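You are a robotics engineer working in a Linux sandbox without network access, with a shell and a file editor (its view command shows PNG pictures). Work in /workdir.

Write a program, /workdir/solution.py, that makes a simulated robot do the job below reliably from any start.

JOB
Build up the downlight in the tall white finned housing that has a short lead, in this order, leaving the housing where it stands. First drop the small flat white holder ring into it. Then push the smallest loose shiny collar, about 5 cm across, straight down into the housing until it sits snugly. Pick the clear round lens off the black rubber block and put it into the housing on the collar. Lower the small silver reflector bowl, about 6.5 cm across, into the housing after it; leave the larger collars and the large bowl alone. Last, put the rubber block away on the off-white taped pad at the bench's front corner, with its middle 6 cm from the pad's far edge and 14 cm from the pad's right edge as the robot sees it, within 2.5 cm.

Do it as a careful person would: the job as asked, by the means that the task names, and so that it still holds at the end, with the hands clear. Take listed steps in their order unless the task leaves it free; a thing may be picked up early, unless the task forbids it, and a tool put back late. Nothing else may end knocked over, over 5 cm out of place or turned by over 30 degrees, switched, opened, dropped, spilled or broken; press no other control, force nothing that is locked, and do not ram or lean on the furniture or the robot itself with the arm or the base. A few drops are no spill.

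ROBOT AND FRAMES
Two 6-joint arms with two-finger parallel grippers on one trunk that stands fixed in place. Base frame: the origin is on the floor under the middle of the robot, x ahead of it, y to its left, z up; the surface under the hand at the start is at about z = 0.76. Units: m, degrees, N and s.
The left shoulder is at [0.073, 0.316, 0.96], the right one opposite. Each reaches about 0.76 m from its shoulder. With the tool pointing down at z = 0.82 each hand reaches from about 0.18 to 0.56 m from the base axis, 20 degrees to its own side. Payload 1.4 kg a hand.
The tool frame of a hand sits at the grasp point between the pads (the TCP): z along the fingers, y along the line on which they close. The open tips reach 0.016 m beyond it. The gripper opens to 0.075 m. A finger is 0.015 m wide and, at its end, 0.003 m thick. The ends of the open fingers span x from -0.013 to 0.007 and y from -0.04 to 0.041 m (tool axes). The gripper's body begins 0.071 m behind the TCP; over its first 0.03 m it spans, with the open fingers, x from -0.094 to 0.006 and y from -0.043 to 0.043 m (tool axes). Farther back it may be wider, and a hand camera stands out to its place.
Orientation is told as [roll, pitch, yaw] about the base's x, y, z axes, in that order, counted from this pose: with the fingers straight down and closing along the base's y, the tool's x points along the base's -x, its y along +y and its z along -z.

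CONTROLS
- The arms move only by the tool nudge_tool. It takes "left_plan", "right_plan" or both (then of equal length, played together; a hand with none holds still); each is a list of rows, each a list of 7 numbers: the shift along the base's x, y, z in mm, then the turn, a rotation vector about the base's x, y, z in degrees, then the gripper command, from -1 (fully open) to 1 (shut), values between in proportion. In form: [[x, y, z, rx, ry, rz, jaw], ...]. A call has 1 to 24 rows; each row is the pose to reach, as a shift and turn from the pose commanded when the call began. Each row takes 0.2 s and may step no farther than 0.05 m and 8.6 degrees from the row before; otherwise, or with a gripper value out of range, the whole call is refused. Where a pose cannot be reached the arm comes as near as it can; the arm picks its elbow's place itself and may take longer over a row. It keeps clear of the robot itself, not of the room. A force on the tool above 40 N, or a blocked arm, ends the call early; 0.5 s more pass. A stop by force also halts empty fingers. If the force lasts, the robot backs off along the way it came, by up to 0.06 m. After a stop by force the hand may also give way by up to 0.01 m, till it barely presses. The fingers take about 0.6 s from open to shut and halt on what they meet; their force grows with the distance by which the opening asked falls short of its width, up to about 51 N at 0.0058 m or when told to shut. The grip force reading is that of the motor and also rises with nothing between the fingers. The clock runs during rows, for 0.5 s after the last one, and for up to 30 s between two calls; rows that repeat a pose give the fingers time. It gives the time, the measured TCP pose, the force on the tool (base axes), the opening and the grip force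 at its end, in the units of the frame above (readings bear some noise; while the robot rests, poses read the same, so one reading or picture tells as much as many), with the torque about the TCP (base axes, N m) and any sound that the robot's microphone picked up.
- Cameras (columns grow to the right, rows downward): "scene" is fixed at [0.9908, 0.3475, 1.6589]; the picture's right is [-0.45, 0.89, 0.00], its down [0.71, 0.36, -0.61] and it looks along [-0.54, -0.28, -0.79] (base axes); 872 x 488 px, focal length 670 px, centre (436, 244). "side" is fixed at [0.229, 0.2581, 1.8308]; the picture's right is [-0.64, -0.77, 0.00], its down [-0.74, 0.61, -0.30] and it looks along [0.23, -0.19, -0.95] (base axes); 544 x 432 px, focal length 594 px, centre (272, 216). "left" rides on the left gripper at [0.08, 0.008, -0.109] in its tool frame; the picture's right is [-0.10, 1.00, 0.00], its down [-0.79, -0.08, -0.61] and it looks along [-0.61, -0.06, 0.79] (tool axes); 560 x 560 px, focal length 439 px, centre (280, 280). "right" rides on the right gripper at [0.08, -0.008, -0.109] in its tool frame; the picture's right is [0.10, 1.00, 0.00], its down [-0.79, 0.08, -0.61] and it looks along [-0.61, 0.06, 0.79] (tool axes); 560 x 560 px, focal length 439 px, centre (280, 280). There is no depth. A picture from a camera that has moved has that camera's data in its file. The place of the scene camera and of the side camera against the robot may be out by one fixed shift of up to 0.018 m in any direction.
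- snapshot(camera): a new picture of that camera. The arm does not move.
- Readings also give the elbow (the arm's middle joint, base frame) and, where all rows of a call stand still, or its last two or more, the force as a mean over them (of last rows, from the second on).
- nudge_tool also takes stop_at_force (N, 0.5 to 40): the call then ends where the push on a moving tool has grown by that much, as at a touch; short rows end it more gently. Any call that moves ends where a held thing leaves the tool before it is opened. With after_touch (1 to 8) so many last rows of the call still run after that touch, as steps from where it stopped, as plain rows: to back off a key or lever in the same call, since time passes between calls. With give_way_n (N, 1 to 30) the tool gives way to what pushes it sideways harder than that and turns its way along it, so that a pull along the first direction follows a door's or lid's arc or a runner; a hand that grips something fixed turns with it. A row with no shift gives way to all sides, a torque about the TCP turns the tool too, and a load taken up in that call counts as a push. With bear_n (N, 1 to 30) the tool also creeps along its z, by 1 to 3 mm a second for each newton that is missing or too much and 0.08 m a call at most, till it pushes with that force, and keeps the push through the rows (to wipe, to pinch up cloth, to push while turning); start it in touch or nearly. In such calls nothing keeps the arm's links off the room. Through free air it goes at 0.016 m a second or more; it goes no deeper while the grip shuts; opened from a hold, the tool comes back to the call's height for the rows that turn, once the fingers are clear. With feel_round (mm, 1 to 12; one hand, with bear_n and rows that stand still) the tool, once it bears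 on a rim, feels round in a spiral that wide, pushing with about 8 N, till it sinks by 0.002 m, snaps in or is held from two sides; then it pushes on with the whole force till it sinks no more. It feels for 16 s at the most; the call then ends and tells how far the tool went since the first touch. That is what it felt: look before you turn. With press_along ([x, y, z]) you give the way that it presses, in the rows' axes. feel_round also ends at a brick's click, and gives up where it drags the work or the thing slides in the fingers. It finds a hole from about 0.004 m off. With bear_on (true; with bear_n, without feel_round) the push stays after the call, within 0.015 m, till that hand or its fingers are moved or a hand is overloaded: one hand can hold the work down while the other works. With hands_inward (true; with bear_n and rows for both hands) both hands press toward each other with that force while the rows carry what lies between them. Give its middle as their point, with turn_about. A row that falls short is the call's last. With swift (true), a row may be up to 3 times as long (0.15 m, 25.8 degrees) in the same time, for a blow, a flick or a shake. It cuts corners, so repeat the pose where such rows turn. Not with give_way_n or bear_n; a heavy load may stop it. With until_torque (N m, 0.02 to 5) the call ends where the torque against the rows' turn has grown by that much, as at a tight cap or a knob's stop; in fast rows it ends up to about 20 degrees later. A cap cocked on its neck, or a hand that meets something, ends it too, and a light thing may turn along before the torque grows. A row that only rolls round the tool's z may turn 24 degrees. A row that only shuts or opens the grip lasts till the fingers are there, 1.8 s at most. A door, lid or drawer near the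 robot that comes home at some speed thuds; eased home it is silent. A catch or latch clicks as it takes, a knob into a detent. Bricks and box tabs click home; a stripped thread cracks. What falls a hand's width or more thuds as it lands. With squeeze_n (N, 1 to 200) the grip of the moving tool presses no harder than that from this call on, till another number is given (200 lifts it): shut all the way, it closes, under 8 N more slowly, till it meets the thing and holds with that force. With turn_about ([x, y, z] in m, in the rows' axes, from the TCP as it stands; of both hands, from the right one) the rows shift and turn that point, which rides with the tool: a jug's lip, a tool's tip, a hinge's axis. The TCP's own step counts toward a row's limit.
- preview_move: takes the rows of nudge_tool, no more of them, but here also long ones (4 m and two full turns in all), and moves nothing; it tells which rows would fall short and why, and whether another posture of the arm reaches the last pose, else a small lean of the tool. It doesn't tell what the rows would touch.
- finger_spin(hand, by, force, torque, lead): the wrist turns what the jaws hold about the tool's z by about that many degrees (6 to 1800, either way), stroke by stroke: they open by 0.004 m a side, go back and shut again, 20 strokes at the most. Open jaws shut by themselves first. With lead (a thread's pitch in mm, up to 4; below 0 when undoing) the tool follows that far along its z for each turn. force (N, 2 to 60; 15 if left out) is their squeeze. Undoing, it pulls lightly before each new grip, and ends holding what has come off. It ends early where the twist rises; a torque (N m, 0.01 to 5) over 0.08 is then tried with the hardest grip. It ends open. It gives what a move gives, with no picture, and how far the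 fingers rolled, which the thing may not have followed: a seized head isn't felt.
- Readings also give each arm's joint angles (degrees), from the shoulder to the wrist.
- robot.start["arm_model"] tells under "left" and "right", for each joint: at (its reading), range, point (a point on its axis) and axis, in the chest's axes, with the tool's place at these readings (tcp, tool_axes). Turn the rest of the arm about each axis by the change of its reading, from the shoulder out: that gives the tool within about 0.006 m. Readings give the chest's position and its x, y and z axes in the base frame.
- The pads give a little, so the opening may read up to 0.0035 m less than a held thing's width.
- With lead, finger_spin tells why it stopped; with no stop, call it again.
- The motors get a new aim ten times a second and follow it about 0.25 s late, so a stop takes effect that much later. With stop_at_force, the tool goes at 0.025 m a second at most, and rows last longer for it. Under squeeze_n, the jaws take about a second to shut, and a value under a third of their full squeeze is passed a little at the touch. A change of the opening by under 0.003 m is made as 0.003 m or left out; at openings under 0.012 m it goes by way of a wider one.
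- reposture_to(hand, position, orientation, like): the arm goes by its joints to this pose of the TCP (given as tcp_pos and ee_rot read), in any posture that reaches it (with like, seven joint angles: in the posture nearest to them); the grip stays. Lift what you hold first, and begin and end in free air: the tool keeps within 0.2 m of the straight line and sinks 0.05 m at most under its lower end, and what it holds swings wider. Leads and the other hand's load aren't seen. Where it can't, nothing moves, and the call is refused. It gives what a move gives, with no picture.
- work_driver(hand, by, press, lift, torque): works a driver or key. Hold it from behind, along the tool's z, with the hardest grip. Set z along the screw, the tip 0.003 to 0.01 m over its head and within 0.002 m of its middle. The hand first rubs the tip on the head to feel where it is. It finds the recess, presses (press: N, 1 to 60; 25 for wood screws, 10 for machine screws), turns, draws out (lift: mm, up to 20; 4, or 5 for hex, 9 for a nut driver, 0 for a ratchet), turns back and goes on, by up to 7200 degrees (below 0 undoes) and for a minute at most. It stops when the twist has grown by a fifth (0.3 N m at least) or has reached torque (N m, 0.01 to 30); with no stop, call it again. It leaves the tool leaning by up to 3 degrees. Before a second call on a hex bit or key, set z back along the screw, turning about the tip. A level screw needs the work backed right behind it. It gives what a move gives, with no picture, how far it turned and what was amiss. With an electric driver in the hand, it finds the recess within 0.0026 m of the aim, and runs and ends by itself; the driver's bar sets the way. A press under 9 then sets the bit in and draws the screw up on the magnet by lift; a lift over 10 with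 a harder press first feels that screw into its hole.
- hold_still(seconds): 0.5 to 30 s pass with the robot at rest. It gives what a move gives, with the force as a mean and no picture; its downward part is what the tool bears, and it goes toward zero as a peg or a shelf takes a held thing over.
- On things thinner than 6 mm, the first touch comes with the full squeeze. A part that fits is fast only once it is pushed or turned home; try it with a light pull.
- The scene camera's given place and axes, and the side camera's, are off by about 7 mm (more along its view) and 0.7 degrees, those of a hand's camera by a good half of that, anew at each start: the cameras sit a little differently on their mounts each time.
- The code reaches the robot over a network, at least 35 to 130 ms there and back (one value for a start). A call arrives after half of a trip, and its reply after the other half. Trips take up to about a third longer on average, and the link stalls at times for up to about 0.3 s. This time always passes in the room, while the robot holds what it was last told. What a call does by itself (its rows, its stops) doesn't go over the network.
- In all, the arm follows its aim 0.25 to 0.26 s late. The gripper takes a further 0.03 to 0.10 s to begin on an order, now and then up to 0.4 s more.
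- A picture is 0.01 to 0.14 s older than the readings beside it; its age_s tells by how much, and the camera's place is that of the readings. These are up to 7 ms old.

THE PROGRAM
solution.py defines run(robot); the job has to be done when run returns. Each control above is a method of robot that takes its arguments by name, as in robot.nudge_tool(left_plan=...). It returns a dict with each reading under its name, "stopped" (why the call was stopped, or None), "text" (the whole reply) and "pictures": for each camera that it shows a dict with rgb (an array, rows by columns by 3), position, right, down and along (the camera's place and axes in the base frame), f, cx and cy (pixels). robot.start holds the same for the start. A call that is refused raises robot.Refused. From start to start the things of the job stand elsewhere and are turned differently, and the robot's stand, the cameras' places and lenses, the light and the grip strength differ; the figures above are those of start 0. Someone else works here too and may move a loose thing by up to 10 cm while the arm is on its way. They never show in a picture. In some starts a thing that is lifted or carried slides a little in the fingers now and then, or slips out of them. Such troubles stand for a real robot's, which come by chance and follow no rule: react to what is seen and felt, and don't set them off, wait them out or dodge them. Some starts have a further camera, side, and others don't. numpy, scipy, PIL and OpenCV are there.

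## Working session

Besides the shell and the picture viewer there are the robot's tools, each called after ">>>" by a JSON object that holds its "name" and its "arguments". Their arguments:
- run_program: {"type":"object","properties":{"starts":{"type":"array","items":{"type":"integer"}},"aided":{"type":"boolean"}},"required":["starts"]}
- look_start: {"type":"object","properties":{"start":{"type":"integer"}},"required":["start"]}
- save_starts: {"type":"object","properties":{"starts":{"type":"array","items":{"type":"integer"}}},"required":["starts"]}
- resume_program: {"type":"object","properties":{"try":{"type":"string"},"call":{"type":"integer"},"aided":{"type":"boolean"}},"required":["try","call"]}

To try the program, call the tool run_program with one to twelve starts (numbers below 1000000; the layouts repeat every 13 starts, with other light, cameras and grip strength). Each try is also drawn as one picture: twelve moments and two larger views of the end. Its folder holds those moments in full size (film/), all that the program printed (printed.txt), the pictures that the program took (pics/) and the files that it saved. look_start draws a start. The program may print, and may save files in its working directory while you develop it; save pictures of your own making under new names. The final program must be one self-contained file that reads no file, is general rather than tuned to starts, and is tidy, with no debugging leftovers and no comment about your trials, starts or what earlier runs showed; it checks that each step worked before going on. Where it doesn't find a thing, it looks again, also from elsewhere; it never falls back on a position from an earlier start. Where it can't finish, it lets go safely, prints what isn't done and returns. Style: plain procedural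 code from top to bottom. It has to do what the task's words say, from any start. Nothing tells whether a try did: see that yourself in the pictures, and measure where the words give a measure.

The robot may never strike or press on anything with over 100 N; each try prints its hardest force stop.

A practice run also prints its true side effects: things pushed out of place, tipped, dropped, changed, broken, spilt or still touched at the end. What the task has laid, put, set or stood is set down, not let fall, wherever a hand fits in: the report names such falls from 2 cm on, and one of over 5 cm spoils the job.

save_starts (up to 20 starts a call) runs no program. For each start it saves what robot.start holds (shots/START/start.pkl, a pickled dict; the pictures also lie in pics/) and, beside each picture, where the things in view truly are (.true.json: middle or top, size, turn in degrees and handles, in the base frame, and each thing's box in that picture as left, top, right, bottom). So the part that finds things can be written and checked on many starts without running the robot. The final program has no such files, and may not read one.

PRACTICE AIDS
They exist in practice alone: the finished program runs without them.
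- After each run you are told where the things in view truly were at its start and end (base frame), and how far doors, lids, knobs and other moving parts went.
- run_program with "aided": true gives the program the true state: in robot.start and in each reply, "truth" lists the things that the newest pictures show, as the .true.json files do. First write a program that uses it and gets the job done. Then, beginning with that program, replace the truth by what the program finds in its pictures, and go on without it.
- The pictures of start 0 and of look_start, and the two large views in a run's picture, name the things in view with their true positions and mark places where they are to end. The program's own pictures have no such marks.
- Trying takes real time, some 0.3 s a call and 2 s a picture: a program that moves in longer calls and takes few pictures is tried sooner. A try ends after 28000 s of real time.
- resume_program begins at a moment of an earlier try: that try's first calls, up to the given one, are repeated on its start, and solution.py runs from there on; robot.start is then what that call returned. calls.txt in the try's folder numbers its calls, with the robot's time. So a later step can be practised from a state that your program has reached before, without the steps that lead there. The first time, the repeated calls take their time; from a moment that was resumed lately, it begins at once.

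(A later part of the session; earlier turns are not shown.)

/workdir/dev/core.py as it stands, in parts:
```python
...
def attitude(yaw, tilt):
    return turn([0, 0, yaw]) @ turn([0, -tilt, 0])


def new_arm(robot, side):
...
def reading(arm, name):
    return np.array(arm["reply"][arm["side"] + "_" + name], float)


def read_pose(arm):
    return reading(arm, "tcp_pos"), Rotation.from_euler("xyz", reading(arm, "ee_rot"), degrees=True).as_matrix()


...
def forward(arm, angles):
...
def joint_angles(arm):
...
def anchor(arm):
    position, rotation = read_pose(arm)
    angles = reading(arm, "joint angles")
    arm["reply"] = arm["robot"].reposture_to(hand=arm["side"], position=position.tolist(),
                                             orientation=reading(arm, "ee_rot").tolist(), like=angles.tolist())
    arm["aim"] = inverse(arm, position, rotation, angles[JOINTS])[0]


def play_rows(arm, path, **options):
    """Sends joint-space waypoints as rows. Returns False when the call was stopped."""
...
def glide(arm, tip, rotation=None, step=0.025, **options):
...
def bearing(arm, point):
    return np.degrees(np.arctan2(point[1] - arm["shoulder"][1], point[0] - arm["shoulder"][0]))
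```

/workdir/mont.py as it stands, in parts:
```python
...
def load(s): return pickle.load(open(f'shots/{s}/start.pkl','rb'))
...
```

```bash
cd /workdir; cat dev/dbg.py dev/e8.py dev/show.py dev/view.py
```

```text
import pickle
np.set_printoptions(precision=1,suppress=True,linewidth=200)
LOG=[]
def truth(o): return {x['name']:x for x in o['truth']}
NM=dict(housing='downlight housing',ring='holder ring',collar='reflector collar',lens='lens',reflector='reflector',block='rubber block')
def tell(arm,*names):
    o=arm['robot'].snapshot(camera='side'); T=truth(o); T.update(truth(arm['robot'].snapshot(camera=arm['side'])))
    for n in names:
        t=T.get(NM[n]); print('  TRUE',n,t and (t['centre'],t.get('tilt'),t.get('foot_top_z'),t.get('yaw')))
def keep(arm,tag,view=None):
    view=view or hand_view(arm)
    LOG.append(dict(tag=tag,view={k:(v.astype('u1') if k=='rgb' else v) for k,v in view.items() if k!='grey'}))
    pickle.dump(LOG,open('log.pkl','wb'))
    return view
def see(arm,name,guess,span=.03,lean=True):
    view=keep(arm,name)
    c,t,q=fit_thing(view,name,near_search(view,name,guess,span))
    LOG[-1].update(name=name,c=c,t=t)
    if lean and q>.4:
        straighten(arm,t); c=view['tcp']+turn([-t[0],-t[1],0])@(c-view['tcp'])
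    print('see',name,c*1e3,t,round(q,2),'rel',(c-tip_pose(arm)[0])*1e3)
    return c
def go(arm,tip,R,step=.025,within=.0008):
    glide(arm,tip,R,step); e=(tip-tip_pose(arm)[0])*1e3; t0=arm['reply']['time']
    m=settle(arm,tip,R,within); print('  go',e,'->',(tip-tip_pose(arm)[0])*1e3,round(arm['reply']['time']-t0,1))
def run(robot):
    arm=new_arm(robot,'left'); T=truth(robot.start)
    P={n:np.r_[T[NM[n]]['centre'][:2],BENCH+THINGS[n]['height']] for n in THINGS}
    anchor(arm); tau=25
    def RR(n): return attitude(bearing(arm,P[n]),tau)
    def above(n,h=.9): glide(arm,np.r_[P[n][:2],h],RR(n),step=.035)
    above('housing',.87)
    print(calibrate_mount(arm,keep(arm,'cal')),arm['mount']*1e3)
    H=see(arm,'housing',P['housing'])
    for n,depth,gap0,gap1,sq in (('ring',.004,.05,0,12),('collar',.005,.04,0,8),('collar',.009,.04,0,8),('collar',.009,0,.011,30),('collar',.019,.066,0,12)):
        print('=====',n,depth,gap0,gap1)
        above(n,.87); go(arm,P[n]+.035*UP,RR(n),within=.003)
        c=see(arm,n,P[n]); set_gap(arm,gap0)
        go(arm,c+.012*UP,RR(n)); c=see(arm,n,c,.008)
        go(arm,c+.004*UP,RR(n),step=.004)
        go(arm,c-depth*UP,RR(n),step=.004,within=.01)
        keep(arm,n+' down')
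        print('gap',set_gap(arm,gap1,rows=6,squeeze_n=sq),reading(arm,'gripper_force'),(tip_pose(arm)[0]-c)*1e3)
        keep(arm,n+' grip')
        glide(arm,tip_pose(arm)[0]+.02*UP,step=.005)
        print('gap',reading(arm,'finger_gap'),reading(arm,'gripper_force')); tell(arm,n)
        held=see(arm,n,tip_pose(arm)[0]+depth*UP,.006,lean=False)
        glide(arm,tip_pose(arm)[0]-.02*UP,step=.005)
        set_gap(arm,gap0,rows=4); glide(arm,tip_pose(arm)[0]+.04*UP,step=.01); tell(arm,n)
import sys; sys.path.insert(0,'dev')
from view import *
from core import *
def draw(l,crop=(120,400,130,430),K=1.5):
    v=l['view']; im=cv2.resize(v['rgb'],None,fx=K,fy=K,interpolation=cv2.INTER_CUBIC)
    im=(255*(im/255.)**.8).astype('u1')
    if 'c' in l:
        R=turn([*l['t'],0])
        for r,h,_ in THINGS[l['name']]['circles']:
            for u in (project(v,l['c']+(r*ring_of(36)+h*UP)@R.T)+.5)*K: cv2.circle(im,(int(u[0]),int(u[1])),1,(255,0,0),-1)
    if crop: im=im[int(crop[0]*K):int(crop[1]*K),int(crop[2]*K):int(crop[3]*K)].copy()
    cv2.putText(im,l['tag'],(4,14),0,.5,(255,255,0),1)
    return im
if __name__=='__main__':
    L=pickle.load(open(glob.glob(f'runs/{sys.argv[1]}*')[0]+'/log.pkl','rb'))
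    if len(sys.argv)==2: print([(i,l['tag']) for i,l in enumerate(L)])
    else:
        idx=eval(sys.argv[2]); kw=eval(sys.argv[3]) if len(sys.argv)>3 else {}
        cols=kw.pop('cols',3)
        mont([draw(L[i],**kw) for i in idx],cols=cols)
import pickle,cv2,numpy as np,sys,glob
def mont(ims,cols=3,size=None,out='/tmp/m.png',gamma=1):
    if size: ims=[cv2.resize(i,(size,int(size*i.shape[0]/i.shape[1])),interpolation=cv2.INTER_AREA if size<i.shape[1] else cv2.INTER_CUBIC) for i in ims]
    h=max(i.shape[0] for i in ims); w=max(i.shape[1] for i in ims)
    cols=min(cols,len(ims)); rows=(len(ims)+cols-1)//cols
    m=np.zeros((rows*h,cols*w,3),np.uint8)
    for k,i in enumerate(ims):
        if i.ndim==2: i=np.dstack([i]*3)
        m[k//cols*h:k//cols*h+i.shape[0],k%cols*w:k%cols*w+i.shape[1]]=i
    if gamma!=1: m=(255*(m/255.)**gamma).astype(np.uint8)
    cv2.imwrite(out,m[...,::-1])
```

View /workdir/start0/pics/000_scene.png

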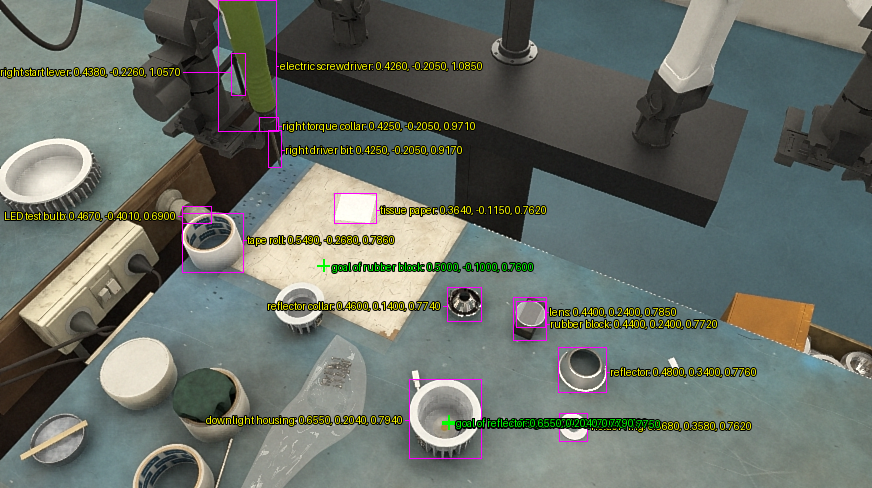

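```bash
cd /workdir; python3 dev/show.py 010; cat runs/010_start1/printed.txt | tail -60; python3 -c "
import json
for t in json.load(open('shots/1/pics/'+[f for f in __import__('os').listdir('shots/1/pics') if 'scene.true' in f][0])): print(t)
" | cut -c1-400
```

```text
[(0, 'cal'), (1, 'housing'), (2, 'ring'), (3, 'ring'), (4, 'ring down'), (5, 'ring grip'), (6, 'ring'), (7, 'collar'), (8, 'collar'), (9, 'collar down'), (10, 'collar grip'), (11, 'collar')]
0.8088235294117647 [-1.6  0.9 -0.9]
see housing [546.   85.  829.4] [-0.4 -1. ] 0.96 rel [  0.5  -3.2 -38.8]
===== ring 0.004 0.05 0
  go [-1.3 -0.8 -0.9] -> [-1.3 -0.8 -0.9] 0.0
see ring [567.8 350.9 765.4] [ 0.9 -0. ] 1.0 rel [ -2.5   0.4 -33.5]
  go [-0.6  0.2 -0.7] -> [-2.7 -2.1 -3. ] 6.3
see ring [567.9 351.9 765.7] [-0.1 -0.2] 0.99 rel [ -2.5  -1.1 -14.7]
  go [-1.9  1.4 -1. ] -> [ 0.2 -0.1  0. ] 3.4
  go [-0.7  0.9 -1.5] -> [-0.7  0.9 -1.5] 0.0
gap 0.0372 7.8 [ 0.6 -0.4 -3.6]
gap 0.0372 8.5
  TRUE ring ([0.568, 0.351, 0.779], 0, [0.778, 0.781], 105.0)
see ring [566.6 352.6 784.6] [0.  0.6] 0.98 rel [-1.   0.1  3.7]
  TRUE ring ([0.57, 0.351, 0.762], 0, [0.76, 0.763], 105.0)
===== collar 0.005 0.04 0
  go [-2.5 -2.7 -1. ] -> [-0.  -0.8  0.6] 0.8
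see collar [357.2  36.9 790.5] [-1.3  0.3] 0.92 rel [ -2.9  -4.3 -31.9]
  go [-2.2 -2.5 -0.3] -> [-0.4  0.1 -0.1] 5.6
see collar [357.4  36.5 790.9] [0.  0.2] 0.95 rel [ -0.3  -0.3 -11.8]
  go [-3.7 -0.9 -2.6] -> [ 0.2 -0.8  0.7] 6.3
  go [-2.7 -0.9 -2. ] -> [-2.7 -0.9 -2. ] 0.0
gap 0.0188 9.0 [ 5.  -0.5 -2.4]
STOP stopped in row 3 (left hand): the held thing left the tool; the commanded pose is now the measured one
gap 0.0 0.0
  TRUE collar ([0.361, 0.041, 0.774], 0, [0.76, 0.788], -91.0)
see collar [343.9  48.2 808.2] [1.2 4. ] 0.28 rel [-18.7   9.6   9.9]
  TRUE collar ([0.361, 0.041, 0.774], 0, [0.76, 0.788], -91.0)
===== collar 0.009 0.04 0
Traceback (most recent call last):
  File "solution.py", line 397, in run
    above(n,.87); go(arm,P[n]+.035*UP,RR(n),within=.003)
                  ~~^^^^^^^^^^^^^^^^^^^^^^^^^^^^^^^^^^^^
  File "solution.py", line 384, in go
    glide(arm,tip,R,step); e=(tip-tip_pose(arm)[0])*1e3; t0=arm['reply']['time']
    ~~~~~^^^^^^^^^^^^^^^^
  File "solution.py", line 157, in glide
    return play_rows(arm, path, **options)
  File "solution.py", line 126, in play_rows
    arm["reply"] = arm["robot"].nudge_tool(**{arm["side"] + "_plan": rows}, **options)
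                   ~~~~~~~~~~~~~~~~~~~~~~~^^^^^^^^^^^^^^^^^^^^^^^^^^^^^^^^^^^^^^^^^^^^
Refused: row 1 steps farther than a row can; nothing moved
time_s
things
```

```bash
cd /workdir; python3 dev/show.py 010 "[1,7,8,9,10,11]" "dict(K=1.5,crop=(120,400,130,430),cols=3)"; cat runs/010_start1/calls.txt | tail -30 | cut -c1-250; ls runs/010_start1
```

```text
44 44.0 s nudge_tool
45 44.8 s nudge_tool
46 45.6 s nudge_tool
47 46.4 s nudge_tool
48 47.2 s nudge_tool
49 48.0 s nudge_tool
50 48.1 s snapshot
51 49.1 s nudge_tool
52 49.9 s nudge_tool
53 50.7 s nudge_tool
54 51.5 s nudge_tool
55 52.3 s nudge_tool
56 53.1 s nudge_tool
57 53.9 s nudge_tool
58 54.6 s nudge_tool
59 55.4 s nudge_tool
60 56.6 s nudge_tool
61 56.7 s snapshot
62 60.1 s nudge_tool
63 60.2 s snapshot
64 61.9 s nudge_tool
65 62.0 s snapshot
66 62.1 s snapshot
67 62.2 s snapshot
68 63.8 s nudge_tool
69 66.0 s nudge_tool
70 68.0 s nudge_tool
71 68.1 s snapshot
72 68.2 s snapshot
73 69.0 s nudge_tool
calls.txt
film
film.png
log.pkl
pics
printed.txt
solution.py
```

View /tmp/m.png

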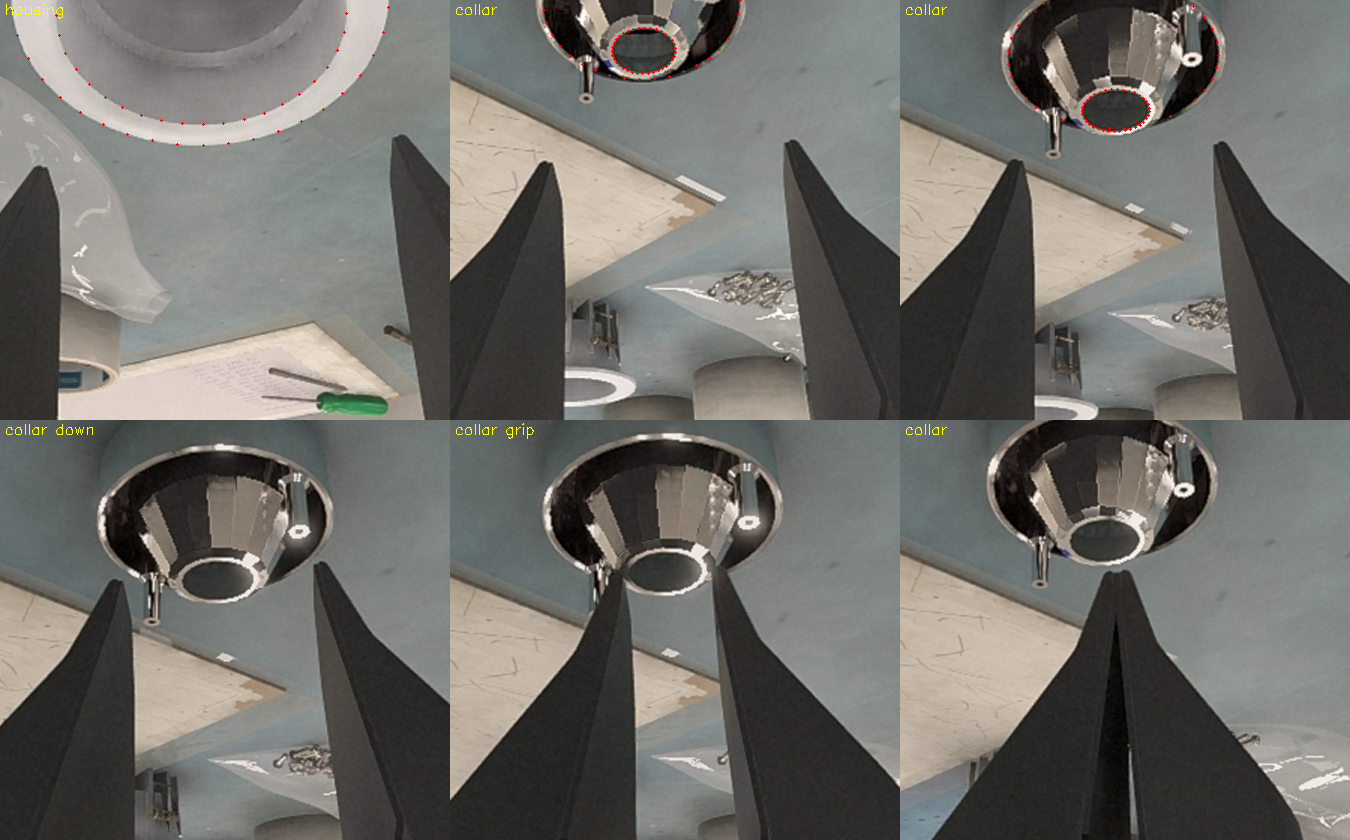

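```bash
cd /workdir; cat > dev/e9.py <<'EOF'
def run(robot):
    arm=new_arm(robot,'left'); anchor(arm)
    tip=np.array([.60,.33,.88]); R=attitude(bearing(arm,tip),25)
    glide(arm,tip,R,step=.035)
    D=[]
    for j in range(5):
        for rows in (1,4):
            for s in (1,-1):
                for d in (2.5,.05,.05,.1,.1,.2,.2,.3,.5,1.,.1,.1):
                    a0=arm['aim'].copy(); e=np.eye(6)[j]*d*s
                    play_rows(arm,[a0+e*(k+1)/rows for k in range(rows)])
                    D.append((j,rows,s*d,arm['aim'].copy(),joint_angles(arm),read_pose(arm)[0]))
    pickle.dump(D,open('id.pkl','wb'))
EOF
cat dev/core.py dev/dbg.py dev/e9.py > solution.py
```

```text
(no output)
```

>>> {"name": "run_program", "arguments": {"starts": [1], "aided": true}}

```text
start 1: the program ran to its end; ended at 268 s after 242 calls; force stops 0; side effects: none; picture: runs/011_start1/film.png
truly, at the start (base frame, m): holder ring middle [0.569, 0.35, 0.762], turned 107.0 degrees; downlight housing middle [0.547, 0.088, 0.794], turned -76.0 degrees; reflector collar middle [0.36, 0.04, 0.774], turned -90.0 degrees; first housing mouth top [0.547, 0.088, 0.775], turned -68.0 degrees; lens middle [0.34, 0.14, 0.785], turned -90.0 degrees; reflector middle [0.38, 0.24, 0.776], turned -90.0 degrees; rubber block middle [0.34, 0.14, 0.772], turned -90.0 degrees; taped work pad top [0.334, -0.182, 0.762], turned -90.0 degrees; right torque collar middle [0.325, -0.305, 0.971], turned to 60.0 degrees (shut 0.0, open 200.0); electric screwdriver middle [0.326, -0.305, 1.085], turned -60.0 degrees; right driver bit middle [0.324, -0.305, 0.917], turned to -0.0 degrees (shut 0.0, open 360.0); right start lever middle [0.338, -0.326, 1.057], turned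 to -0.0 degrees (shut 0.0, open 4.0); tissue paper middle [0.264, -0.215, 0.762], its own corners [[0.224, -0.196, 0.762], [0.245, -0.255, 0.762], [0.303, -0.233, 0.762], [0.282, -0.175, 0.762]], 100% lying open; tissue paper middle [0.31, 0.356, 0.762], its own corners [[0.301, 0.353, 0.764], [0.306, 0.347, 0.76], [0.319, 0.358, 0.76], [0.313, 0.365, 0.76]], 100% lying open; small downlight housing middle [0.491, -0.169, 0.783], turned -90.0 degrees; large reflector collar middle [0.368, 0.702, 0.78], turned -22.0 degrees
truly, at the end (base frame, m): holder ring middle [0.569, 0.35, 0.762], turned 107.0 degrees; downlight housing middle [0.547, 0.088, 0.794], turned -76.0 degrees; reflector collar middle [0.36, 0.04, 0.774], turned -90.0 degrees; first housing mouth top [0.547, 0.088, 0.775], turned -68.0 degrees; lens middle [0.34, 0.14, 0.785], turned -90.0 degrees; reflector middle [0.38, 0.24, 0.776], turned -90.0 degrees; rubber block middle [0.34, 0.14, 0.772], turned -90.0 degrees; taped work pad top [0.334, -0.182, 0.762], turned -90.0 degrees; right torque collar middle [0.325, -0.305, 0.971], turned to 60.0 degrees (shut 0.0, open 200.0); electric screwdriver middle [0.326, -0.305, 1.085], turned -60.0 degrees; right driver bit middle [0.324, -0.305, 0.917], turned to -0.0 degrees (shut 0.0, open 360.0); right start lever middle [0.338, -0.326, 1.057], turned to -0.0 degrees (shut 0.0, open 4.0); large reflector collar middle [0.512, 0.583, 0.78], turned -28.0 degrees; tissue paper middle [0.264, -0.215, 0.762], its own corners [[0.224, -0.196, 0.762], [0.245, -0.255, 0.762], [0.303, -0.233, 0.762], [0.282, -0.175, 0.762]], 100% lying open; lead connector middle [0.46, 0.086, 0.763], turned -106.0 degrees; tissue paper middle [0.31, 0.356, 0.762], its own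 corners [[0.301, 0.353, 0.764], [0.306, 0.347, 0.76], [0.319, 0.358, 0.76], [0.313, 0.365, 0.76]], 100% lying open
truly, parts that move: right torque collar turns from 0 (shut) to 200 (open) degrees: 60 at the start, 60 to 60 on the way, 60 at the end; right driver bit turns from 0 (shut) to 360 (open) degrees: -0 at the start, -0 to -0 on the way, -0 at the end; right start lever turns from 0 (shut) to 4 (open) degrees: -0 at the start, -0 to -0 on the way, -0 at the end
```

```bash
cd /workdir; python3 -c "
import pickle,numpy as np
np.set_printoptions(precision=2,suppress=True,linewidth=200)
D=pickle.load(open('runs/011_start1/id.pkl','rb'))
print(D[0][3])
for k in range(0,len(D),12):
    B=D[k:k+12]; j=B[0][0]
    print('J',j+1,'rows',B[0][1],'dir',np.sign(B[0][2]),'lag',np.array([b[3][j]-b[4][j] for b in B]), 'others',(B[-1][3]-B[-1][4]))
"
```

```text
[-0.44 51.68 50.86 53.16 90.42  0.3 ]
J 1 rows 1 dir 1.0 lag [-0.05 -0.01  0.04  0.11  0.19  0.3   0.32  0.29  0.28  0.25  0.28  0.36] others [ 0.36  0.46  0.23 -0.27  0.16  0.01]
J 1 rows 1 dir -1.0 lag [-0.24 -0.25 -0.26 -0.24 -0.26 -0.16 -0.22 -0.15 -0.18 -0.27 -0.27 -0.31] others [-0.31  0.38  0.36 -0.44  0.11  0.03]
J 1 rows 4 dir 1.0 lag [0.16 0.22 0.16 0.26 0.27 0.32 0.27 0.37 0.21 0.31 0.33 0.43] others [ 0.43  0.11 -0.24  0.04  0.13  0.09]
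J 1 rows 4 dir -1.0 lag [-0.16 -0.22 -0.19 -0.23 -0.27 -0.17 -0.2  -0.21 -0.17 -0.23 -0.24 -0.28] others [-0.28  0.13 -0.05  0.03  0.1  -0.01]
J 2 rows 1 dir 1.0 lag [0.32 0.36 0.41 0.49 0.61 0.77 0.43 0.72 0.82 0.79 0.76 0.38] others [-0.07  0.38  0.53 -0.45  0.12 -0.01]
J 2 rows 1 dir -1.0 lag [-1.02 -1.07 -1.11 -1.16 -0.88 -1.09 -1.24 -1.39 -1.12 -1.52 -1.35 -1.42] others [-0.07 -1.42  0.66 -0.54  0.11 -0.01]
J 2 rows 4 dir 1.0 lag [0.86 0.9  0.92 1.   0.59 0.33 0.54 0.41 0.53 0.58 0.6  0.7 ] others [-0.04  0.7  -0.35  0.25  0.11 -0.04]
J 2 rows 4 dir -1.0 lag [-1.31 -1.37 -1.42 -1.11 -1.21 -1.4  -1.28 -1.03 -0.74 -1.28 -1.26 -1.33] others [-0.03 -1.33  0.04 -0.27  0.1  -0.04]
J 3 rows 1 dir 1.0 lag [ 0.42  0.5   0.55  0.14 -0.31 -0.06  0.14  0.17  0.47 -0.07  0.03 -0.16] others [ 0.03 -0.43 -0.16  0.27  0.12 -0.01]
J 3 rows 1 dir -1.0 lag [-0.44 -0.49 -0.54 -0.14  0.38  0.16  0.14  0.44  0.55  0.04 -0.04  0.25] others [-0.05 -0.32  0.25 -0.34 -0.01 -0.05]
J 3 rows 4 dir 1.0 lag [-0.28 -0.24 -0.47 -0.36  0.87  0.07 -0.27  0.12 -0.04 -0.47 -0.35 -0.24] others [-0.   -0.3  -0.24  0.35  0.01 -0.02]
J 3 rows 4 dir -1.0 lag [-0.7  -0.69  0.07  0.06 -0.15  0.35 -0.16 -0.33  0.04  0.24 -0.08 -0.18] others [-0.01 -0.11 -0.18  0.14  0.   -0.03]
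J 4 rows 1 dir 1.0 lag [ 0.44  0.4   0.45  0.54  0.65 -0.05  0.14  0.43  0.26  0.07  0.28  0.37] others [-0.   -0.13  0.07  0.37  0.01 -0.03]
J 4 rows 1 dir -1.0 lag [-0.83 -0.1  -0.21 -0.25 -0.32  0.04 -0.07 -0.16  0.13 -0.72 -0.35 -0.48] others [-0.03 -0.12  0.43 -0.48 -0.01 -0.03]
J 4 rows 4 dir 1.0 lag [ 0.64  0.68  0.74 -0.03  0.06  0.29  0.63  0.23  0.36  0.36  0.22  0.32] others [ 0.05 -0.03 -0.47  0.32  0.02  0.  ]
J 4 rows 4 dir -1.0 lag [-0.11 -0.09 -0.17 -0.23 -0.03 -0.23 -0.43  0.07 -0.42  0.26  0.13  0.04] others [ 0.05  0.01 -0.36  0.04  0.06  0.01]
J 5 rows 1 dir 1.0 lag [0.21 0.24 0.31 0.41 0.51 0.71 0.09 0.41 0.31 0.71 0.81 0.09] others [-0.02 -0.04  0.27 -0.42  0.09 -0.03]
J 5 rows 1 dir -1.0 lag [-0.31 -0.34 -0.39 -0.34 -0.49 -0.39 -0.48 -0.79 -0.29 -0.48 -0.47 -0.57] others [ 0.03  0.01 -0.43 -0.02 -0.57  0.09]
J 5 rows 4 dir 1.0 lag [0.53 0.58 0.63 0.73 0.83 0.21 0.41 0.61 0.61 0.91 0.15 0.25] others [-0.02 -0.07  0.39 -0.49  0.25 -0.03]
J 5 rows 4 dir -1.0 lag [-0.41 -0.46 -0.51 -0.49 -0.59 -0.27 -0.47 -0.77 -0.47 -0.67 -0.77 -0.17] others [ 0.06 -0.02 -0.24 -0.07 -0.17  0.11]
```

```bash
cd /workdir; python3 -c "
import pickle,numpy as np
np.set_printoptions(precision=2,suppress=True,linewidth=200)
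D=pickle.load(open('runs/011_start1/id.pkl','rb'))
for k in list(range(0,36))+list(range(96,120))+list(range(192,216)):
    b=D[k]; print(b[0]+1,b[2],'q',b[4],'lag',b[3]-b[4],(b[5]*1e3))
"
```

```text
1 2.5 q [-0.39 50.81 51.61 52.9  90.26  0.29] lag [-0.05  0.88 -0.75  0.27  0.16  0.01] [597.2 304.2 896. ]
1 0.05 q [-0.38 50.8  51.61 52.9  90.22  0.3 ] lag [-0.01  0.89 -0.75  0.26  0.2   0.  ] [597.2 303.9 896.1]
1 0.05 q [-0.38 50.8  51.61 52.9  90.22  0.3 ] lag [ 0.04  0.89 -0.75  0.26  0.2   0.  ] [597.2 303.9 896.1]
1 0.1 q [-0.35 51.13 50.93 53.22 90.22  0.31] lag [ 0.11  0.55 -0.06 -0.06  0.2  -0.02] [598.3 303.6 896.5]
1 0.1 q [-0.33 51.12 50.92 53.23 90.23  0.32] lag [ 0.19  0.56 -0.06 -0.06  0.19 -0.02] [598.3 303.5 896.6]
1 0.2 q [-0.24 51.18 50.92 53.22 90.11  0.22] lag [ 0.3   0.5  -0.05 -0.06  0.31  0.08] [598.2 302.4 896.1]
1 0.2 q [-0.06 51.17 50.92 53.23 90.16  0.3 ] lag [ 0.32  0.51 -0.05 -0.06  0.26 -0.01] [598.2 300.8 896.2]
1 0.3 q [ 0.27 51.17 50.89 53.32 90.12  0.27] lag [ 0.29  0.52 -0.03 -0.16  0.31  0.03] [598.  297.6 896.3]
1 0.5 q [ 0.78 51.16 50.91 53.29 90.18  0.33] lag [ 0.28  0.52 -0.04 -0.13  0.24 -0.03] [597.9 292.9 896.2]
1 1.0 q [ 1.81 51.23 50.65 53.43 90.28  0.34] lag [ 0.25  0.45  0.21 -0.27  0.14 -0.05] [598.1 283.5 896.8]
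1 0.1 q [ 1.88 51.24 50.65 53.43 90.33  0.33] lag [ 0.28  0.45  0.21 -0.27  0.09 -0.03] [598.1 283.  896.8]
1 0.1 q [ 1.9  51.23 50.63 53.43 90.26  0.28] lag [ 0.36  0.46  0.23 -0.27  0.16  0.01] [598.2 282.7 897. ]
1 -2.5 q [-0.   51.29 50.63 53.42 90.32  0.28] lag [-0.24  0.4   0.24 -0.26  0.1   0.01] [598.4 300.7 896.5]
1 -0.05 q [-0.04 51.25 50.65 53.42 90.33  0.31] lag [-0.25  0.44  0.21 -0.26  0.09 -0.02] [598.4 301.1 896.7]
1 -0.05 q [-0.08 51.23 50.63 53.43 90.32  0.29] lag [-0.26  0.46  0.23 -0.26  0.1   0.  ] [598.5 301.4 897. ]
1 -0.1 q [-0.2  51.24 50.61 53.47 90.32  0.28] lag [-0.24  0.44  0.25 -0.31  0.1   0.02] [598.4 302.6 896.9]
1 -0.1 q [-0.28 51.27 50.61 53.49 90.29  0.2 ] lag [-0.26  0.42  0.26 -0.33  0.13  0.1 ] [598.2 303.3 896.7]
1 -0.2 q [-0.58 51.29 50.6  53.47 90.32  0.29] lag [-0.16  0.39  0.26 -0.31  0.1   0.  ] [598.3 306.1 896.5]
1 -0.2 q [-0.72 51.27 50.55 53.58 90.31  0.23] lag [-0.22  0.42  0.32 -0.42  0.11  0.07] [598.  307.5 897. ]
1 -0.3 q [-1.09 51.28 50.49 53.61 90.31  0.25] lag [-0.15  0.41  0.38 -0.45  0.11  0.05] [598.2 310.9 897.2]
1 -0.5 q [-1.56 51.29 50.5  53.61 90.29  0.21] lag [-0.18  0.4   0.36 -0.44  0.13  0.09] [598.  315.3 897. ]
1 -1.0 q [-2.47 51.31 50.52 53.6  90.36  0.3 ] lag [-0.27  0.38  0.35 -0.44  0.06 -0.  ] [597.6 324.  896.7]
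1 -0.1 q [-2.57 51.32 50.49 53.58 90.32  0.3 ] lag [-0.27  0.37  0.37 -0.42  0.1  -0.  ] [597.8 324.8 896.8]
1 -0.1 q [-2.63 51.3  50.51 53.6  90.32  0.27] lag [-0.31  0.38  0.36 -0.44  0.11  0.03] [597.6 325.4 896.8]
1 2.5 q [-0.61 51.37 50.4  53.72 90.38  0.33] lag [ 0.16  0.31  0.46 -0.56  0.04 -0.04] [598.  306.5 896.7]
1 0.05 q [-0.61 51.37 50.39 53.72 90.33  0.33] lag [ 0.22  0.32  0.47 -0.56  0.09 -0.03] [598.1 306.4 896.8]
1 0.05 q [-0.5  51.37 50.41 53.73 90.39  0.38] lag [ 0.16  0.31  0.45 -0.56  0.04 -0.08] [597.9 305.5 896.6]
1 0.1 q [-0.5  51.37 50.41 53.73 90.39  0.38] lag [ 0.26  0.31  0.45 -0.56  0.04 -0.08] [597.9 305.5 896.6]
1 0.1 q [-0.42 51.38 51.29 52.78 90.31  0.23] lag [ 0.27  0.31 -0.43  0.39  0.11  0.06] [598.3 304.6 892.7]
1 0.2 q [-0.26 51.36 51.58 52.62 90.3   0.25] lag [ 0.32  0.32 -0.72  0.54  0.12  0.04] [597.9 303.1 891.5]
1 0.2 q [-0.01 51.37 51.61 52.63 90.32  0.28] lag [ 0.27  0.32 -0.74  0.54  0.11  0.02] [597.7 300.8 891.3]
1 0.3 q [ 0.18 51.38 51.32 52.82 90.29  0.18] lag [ 0.37  0.3  -0.46  0.34  0.13  0.12] [598.  299.  892.5]
1 0.5 q [ 0.85 51.38 51.32 52.75 90.32  0.25] lag [ 0.21  0.3  -0.46  0.41  0.11  0.04] [598.3 292.8 892.6]
1 1.0 q [ 1.75 51.54 50.51 53.61 90.33  0.31] lag [ 0.31  0.14  0.35 -0.45  0.09 -0.01] [597.5 284.3 894.6]
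1 0.1 q [ 1.83 51.59 50.53 53.42 90.29  0.2 ] lag [ 0.33  0.1   0.33 -0.26  0.13  0.09] [598.2 283.5 894.3]
1 0.1 q [ 1.83 51.57 51.1  53.12 90.29  0.2 ] lag [ 0.43  0.11 -0.24  0.04  0.13  0.09] [597.2 283.5 891.7]
3 2.5 q [-2.93 52.72 52.94 53.13 90.32  0.33] lag [-0.02 -1.04  0.42  0.03  0.1  -0.03] [587.4 327.6 871.6]
3 0.05 q [-2.93 52.71 52.91 53.2  90.32  0.33] lag [-0.02 -1.02  0.5  -0.03  0.1  -0.03] [587.3 327.6 871.8]
3 0.05 q [-2.93 52.71 52.91 53.2  90.32  0.32] lag [-0.01 -1.02  0.55 -0.03  0.1  -0.03] [587.3 327.7 871.8]
3 0.1 q [-2.88 52.52 53.42 53.13 90.31  0.3 ] lag [-0.06 -0.83  0.14  0.03  0.12 -0.  ] [585.7 327.1 870.9]
3 0.1 q [-2.92 52.27 53.97 53.17 90.26  0.33] lag [-0.02 -0.59 -0.31 -0.01  0.16 -0.03] [583.5 327.2 870.2]
3 0.2 q [-2.86 52.23 53.92 53.18 90.31  0.31] lag [-0.08 -0.55 -0.06 -0.02  0.12 -0.01] [583.7 326.8 870.7]
3 0.2 q [-2.9  52.24 53.92 53.22 90.32  0.34] lag [-0.04 -0.55  0.14 -0.05  0.1  -0.05] [583.6 327.1 870.7]
3 0.3 q [-2.93 52.27 54.19 53.38 90.32  0.33] lag [-0.02 -0.59  0.17 -0.22  0.1  -0.03] [581.6 327.3 868.9]
3 0.5 q [-2.94 52.27 54.39 53.38 90.32  0.32] lag [-0.   -0.59  0.47 -0.22  0.11 -0.02] [580.7 327.4 867.9]
3 1.0 q [-2.92 52.14 55.93 53.12 90.31  0.33] lag [-0.02 -0.46 -0.07  0.05  0.11 -0.04] [575.2 326.9 861.4]
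3 0.1 q [-2.89 52.18 55.93 53.13 90.31  0.35] lag [-0.05 -0.49  0.03  0.04  0.11 -0.05] [575.  326.6 861.1]
3 0.1 q [-2.97 52.11 56.22 52.89 90.3   0.31] lag [ 0.03 -0.43 -0.16  0.27  0.12 -0.01] [574.8 327.3 860.3]
3 -2.5 q [-2.77 52.04 54.   53.34 90.51  0.3 ] lag [-0.17 -0.36 -0.44 -0.18 -0.08 -0.01] [583.  326.5 872. ]
3 -0.05 q [-2.9  52.05 54.   53.33 90.41  0.29] lag [-0.04 -0.37 -0.49 -0.17  0.02  0.01] [583.  327.4 871.9]
3 -0.05 q [-2.9  52.05 54.   53.33 90.41  0.29] lag [-0.04 -0.37 -0.54 -0.17  0.02  0.01] [583.  327.4 871.9]
3 -0.1 q [-2.87 52.07 53.5  53.42 90.41  0.3 ] lag [-0.07 -0.39 -0.14 -0.25  0.02 -0.01] [584.8 327.2 874.2]
3 -0.1 q [-2.94 52.07 52.88 53.42 90.37  0.32] lag [-0.   -0.38  0.38 -0.25  0.05 -0.02] [587.5 327.9 877.5]
3 -0.2 q [-2.94 52.07 52.91 53.32 90.42  0.32] lag [ 0.   -0.39  0.16 -0.16 -0.   -0.02] [587.7 328.1 877.4]
3 -0.2 q [-2.89 52.08 52.72 53.52 90.41  0.29] lag [-0.05 -0.4   0.14 -0.36  0.01  0.01] [587.6 327.6 878.1]
3 -0.3 q [-2.93 52.05 52.12 53.5  90.42  0.32] lag [-0.01 -0.37  0.44 -0.34 -0.   -0.03] [590.4 328.1 881.5]
3 -0.5 q [-2.78 52.02 51.52 53.53 90.41  0.3 ] lag [-0.16 -0.34  0.55 -0.36  0.01 -0.  ] [592.9 326.8 885. ]
3 -1.0 q [-3.   51.99 51.02 53.52 90.36  0.28] lag [ 0.06 -0.31  0.04 -0.35  0.06  0.02] [594.8 328.9 887.9]
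3 -0.1 q [-2.96 52.05 51.   53.26 90.43  0.31] lag [ 0.02 -0.36 -0.04 -0.1  -0.01 -0.01] [596.  328.7 887.7]
3 -0.1 q [-2.89 52.   50.61 53.5  90.43  0.34] lag [-0.05 -0.32  0.25 -0.34 -0.01 -0.05] [596.6 328.  890. ]
5 2.5 q [-2.87 51.72 50.91 53.29 92.72  0.3 ] lag [-0.07 -0.04 -0.04 -0.12  0.21 -0.  ] [596.3 334.5 891.3]
5 0.05 q [-2.92 51.74 50.92 53.28 92.73  0.33] lag [-0.02 -0.05 -0.05 -0.12  0.24 -0.03] [596.2 335.  891.1]
5 0.05 q [-2.97 51.73 50.93 53.3  92.72  0.3 ] lag [ 0.03 -0.04 -0.07 -0.13  0.31 -0.01] [596.  335.4 891.1]
5 0.1 q [-2.97 51.73 50.93 53.3  92.72  0.3 ] lag [ 0.03 -0.04 -0.07 -0.13  0.41 -0.01] [596.  335.4 891.1]
5 0.1 q [-3.01 51.72 50.94 53.3  92.72  0.28] lag [ 0.06 -0.04 -0.08 -0.14  0.51  0.01] [595.9 335.8 891.1]
5 0.2 q [-3.01 51.72 50.94 53.3  92.72  0.28] lag [ 0.06 -0.04 -0.08 -0.14  0.71  0.01] [595.9 335.8 891.1]
5 0.2 q [-2.92 51.72 50.69 53.49 93.53  0.33] lag [-0.02 -0.04  0.17 -0.32  0.09 -0.03] [596.2 337.3 892.4]
5 0.3 q [-2.98 51.73 50.65 53.54 93.52  0.29] lag [ 0.04 -0.05  0.22 -0.37  0.41  0.  ] [596.  337.9 892.5]
5 0.5 q [-2.93 51.73 50.64 53.53 94.11  0.22] lag [-0.01 -0.05  0.23 -0.37  0.31  0.07] [596.  339.2 892.7]
5 1.0 q [-3.03 51.71 50.63 53.55 94.71  0.26] lag [ 0.09 -0.02  0.24 -0.38  0.71  0.03] [595.8 341.9 893.1]
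5 0.1 q [-3.03 51.72 50.61 53.59 94.71  0.27] lag [ 0.08 -0.04  0.26 -0.43  0.81  0.03] [595.7 341.8 893. ]
5 0.1 q [-2.92 51.73 50.59 53.59 95.53  0.33] lag [-0.02 -0.04  0.27 -0.42  0.09 -0.03] [595.7 343.1 893.2]
5 -2.5 q [-2.87 51.68 51.34 52.77 93.43  0.3 ] lag [-0.08 -0.   -0.48  0.39 -0.31 -0.  ] [596.5 336.6 890. ]
5 -0.05 q [-2.93 51.69 51.34 52.77 93.42  0.26] lag [-0.01 -0.   -0.47  0.4  -0.34  0.03] [596.5 337.2 890. ]
5 -0.05 q [-2.93 51.69 51.34 52.77 93.42  0.26] lag [-0.01 -0.   -0.47  0.4  -0.39  0.03] [596.5 337.2 890. ]
5 -0.1 q [-2.97 51.73 51.3  53.08 93.26  0.3 ] lag [ 0.03 -0.05 -0.44  0.08 -0.34 -0.  ] [595.4 337.  889.4]
5 -0.1 q [-2.95 51.7  51.29 53.1  93.32  0.31] lag [ 0.01 -0.02 -0.43  0.06 -0.49 -0.02] [595.4 336.9 889.7]
5 -0.2 q [-2.93 51.73 51.33 53.   93.01  0.22] lag [-0.01 -0.04 -0.47  0.17 -0.39  0.07] [595.6 336.  889.3]
5 -0.2 q [-2.97 51.72 51.33 53.   92.9   0.25] lag [ 0.03 -0.04 -0.47  0.17 -0.48  0.05] [595.6 336.  889.3]
5 -0.3 q [-2.87 51.69 51.33 52.92 92.92  0.3 ] lag [-0.07 -0.01 -0.47  0.24 -0.79 -0.  ] [596.  335.1 889.7]
5 -0.5 q [-3.03 51.7  51.3  53.2  91.91  0.22] lag [ 0.09 -0.02 -0.44 -0.04 -0.29  0.07] [595.1 333.7 889.4]
5 -1.0 q [-2.96 51.69 51.3  53.21 91.11  0.2 ] lag [ 0.02 -0.   -0.44 -0.05 -0.48  0.09] [595.3 330.8 889.5]
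5 -0.1 q [-3.03 51.68 51.29 53.18 90.99  0.17] lag [ 0.09  0.01 -0.43 -0.01 -0.47  0.12] [595.4 331.1 889.6]
5 -0.1 q [-2.97 51.68 51.3  53.18 90.99  0.2 ] lag [ 0.03  0.01 -0.43 -0.02 -0.57  0.09] [595.4 330.5 889.6]
```

```bash
cd /workdir; cat > dev/e10.py <<'EOF'
def run(robot):
    arm=new_arm(robot,'left'); anchor(arm)
    tip=np.array([.60,.33,.88]); R=attitude(bearing(arm,tip),25)
    glide(arm,tip,R,step=.035)
    D=[]
    def rec(tag):
        arm['reply']=robot.hold_still(seconds=2)
        q=joint_angles(arm); J=forward(arm,q)[2]
        D.append((tag,arm['aim'].copy(),q,J.T@np.r_[reading(arm,'wrist_force'),reading(arm,'ft_torque')],read_pose(arm)[0]))
    for k in range(5):
        play_rows(arm,[arm['aim']]*6); rec('zero')
    for size in (.005,.025,.1,.4):
      for k in range(10):
        a0=arm['aim'].copy(); e=np.eye(6)[0]*size*(1 if k<5 else -1)
        play_rows(arm,[a0+e*(i+1) for i in range(6)]); rec('J1 %g'%size)
    for size in (.1,.4):
      for k in range(10):
        a0=arm['aim'].copy(); e=np.eye(6)[0]*size*(1 if k<5 else -1)
        play_rows(arm,[a0+e*(i+1) for i in range(6)]+[a0+6*e]*3); rec('J1rep %g'%size)
    for size in (.15,.6):
      for k in range(10):
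        a=arm['aim']+np.eye(6)[0]*size*(1 if k<5 else -1)
        p,Rr,_=forward(arm,a)
        arm['reply']=robot.reposture_to(hand='left',position=p.tolist(),orientation=Rotation.from_matrix(Rr).as_euler('xyz',degrees=True).tolist(),like=np.insert(a,2,0).tolist())
        arm['aim']=a; rec('repo %g'%size)
    pickle.dump(D,open('id.pkl','wb'))
EOF
cat dev/core.py dev/dbg.py dev/e10.py > solution.py
```

```text
(no output)
```

>>> {"name": "run_program", "arguments": {"starts": [1], "aided": true}}

```text
start 1: the program ran to its end; ended at 369 s after 172 calls; force stops 0; side effects: none; picture: runs/012_start1/film.png
truly, at the start (base frame, m): holder ring middle [0.569, 0.35, 0.762], turned 107.0 degrees; downlight housing middle [0.547, 0.088, 0.794], turned -76.0 degrees; reflector collar middle [0.36, 0.04, 0.774], turned -90.0 degrees; first housing mouth top [0.547, 0.088, 0.775], turned -68.0 degrees; lens middle [0.34, 0.14, 0.785], turned -90.0 degrees; reflector middle [0.38, 0.24, 0.776], turned -90.0 degrees; rubber block middle [0.34, 0.14, 0.772], turned -90.0 degrees; taped work pad top [0.334, -0.182, 0.762], turned -90.0 degrees; right torque collar middle [0.325, -0.305, 0.971], turned to 60.0 degrees (shut 0.0, open 200.0); electric screwdriver middle [0.326, -0.305, 1.085], turned -60.0 degrees; right driver bit middle [0.324, -0.305, 0.917], turned to -0.0 degrees (shut 0.0, open 360.0); right start lever middle [0.338, -0.326, 1.057], turned to -0.0 degrees (shut 0.0, open 4.0); tissue paper middle [0.264, -0.215, 0.762], its own corners [[0.224, -0.196, 0.762], [0.245, -0.255, 0.762], [0.303, -0.233, 0.762], [0.282, -0.175, 0.762]], 100% lying open; tissue paper middle [0.31, 0.356, 0.762], its own corners [[0.301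, 0.353, 0.764], [0.306, 0.347, 0.76], [0.319, 0.358, 0.76], [0.313, 0.365, 0.76]], 100% lying open; small downlight housing middle [0.491, -0.169, 0.783], turned -90.0 degrees; large reflector collar middle [0.368, 0.702, 0.78], turned -22.0 degrees
truly, at the end (base frame, m): holder ring middle [0.569, 0.35, 0.762], turned 107.0 degrees; downlight housing middle [0.547, 0.088, 0.794], turned -76.0 degrees; reflector collar middle [0.36, 0.04, 0.774], turned -90.0 degrees; first housing mouth top [0.547, 0.088, 0.775], turned -68.0 degrees; lens middle [0.34, 0.14, 0.785], turned -90.0 degrees; reflector middle [0.38, 0.24, 0.776], turned -90.0 degrees; rubber block middle [0.34, 0.14, 0.772], turned -90.0 degrees; taped work pad top [0.334, -0.182, 0.762], turned -90.0 degrees; right torque collar middle [0.325, -0.305, 0.971], turned to 60.0 degrees (shut 0.0, open 200.0); electric screwdriver middle [0.326, -0.305, 1.085], turned -60.0 degrees; right driver bit middle [0.324, -0.305, 0.917], turned to -0.0 degrees (shut 0.0, open 360.0); right start lever middle [0.338, -0.326, 1.057], turned to -0.0 degrees (shut 0.0, open 4.0); large reflector collar middle [0.512, 0.583, 0.78], turned -28.0 degrees; tissue paper middle [0.264, -0.215, 0.762], its own corners [[0.224, -0.196, 0.762], [0.245, -0.255, 0.762], [0.303, -0.233, 0.762], [0.282, -0.175, 0.762]], 100% lying open; lead connector middle [0.46, 0.086, 0.763], turned -106.0 degrees; tissue paper middle [0.31, 0.356, 0.762], its own corners [[0.301, 0.353, 0.764], [0.306, 0.347, 0.76], [0.319, 0.358, 0.76], [0.313, 0.365, 0.76]], 100% lying open
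truly, parts that move: right torque collar turns from 0 (shut) to 200 (open) degrees: 60 at the start, 60 to 60 on the way, 60 at the end; right driver bit turns from 0 (shut) to 360 (open) degrees: -0 at the start, -0 to -0 on the way, -0 at the end; right start lever turns from 0 (shut) to 4 (open) degrees: -0 at the start, -0 to -0 on the way, -0 at the end
```

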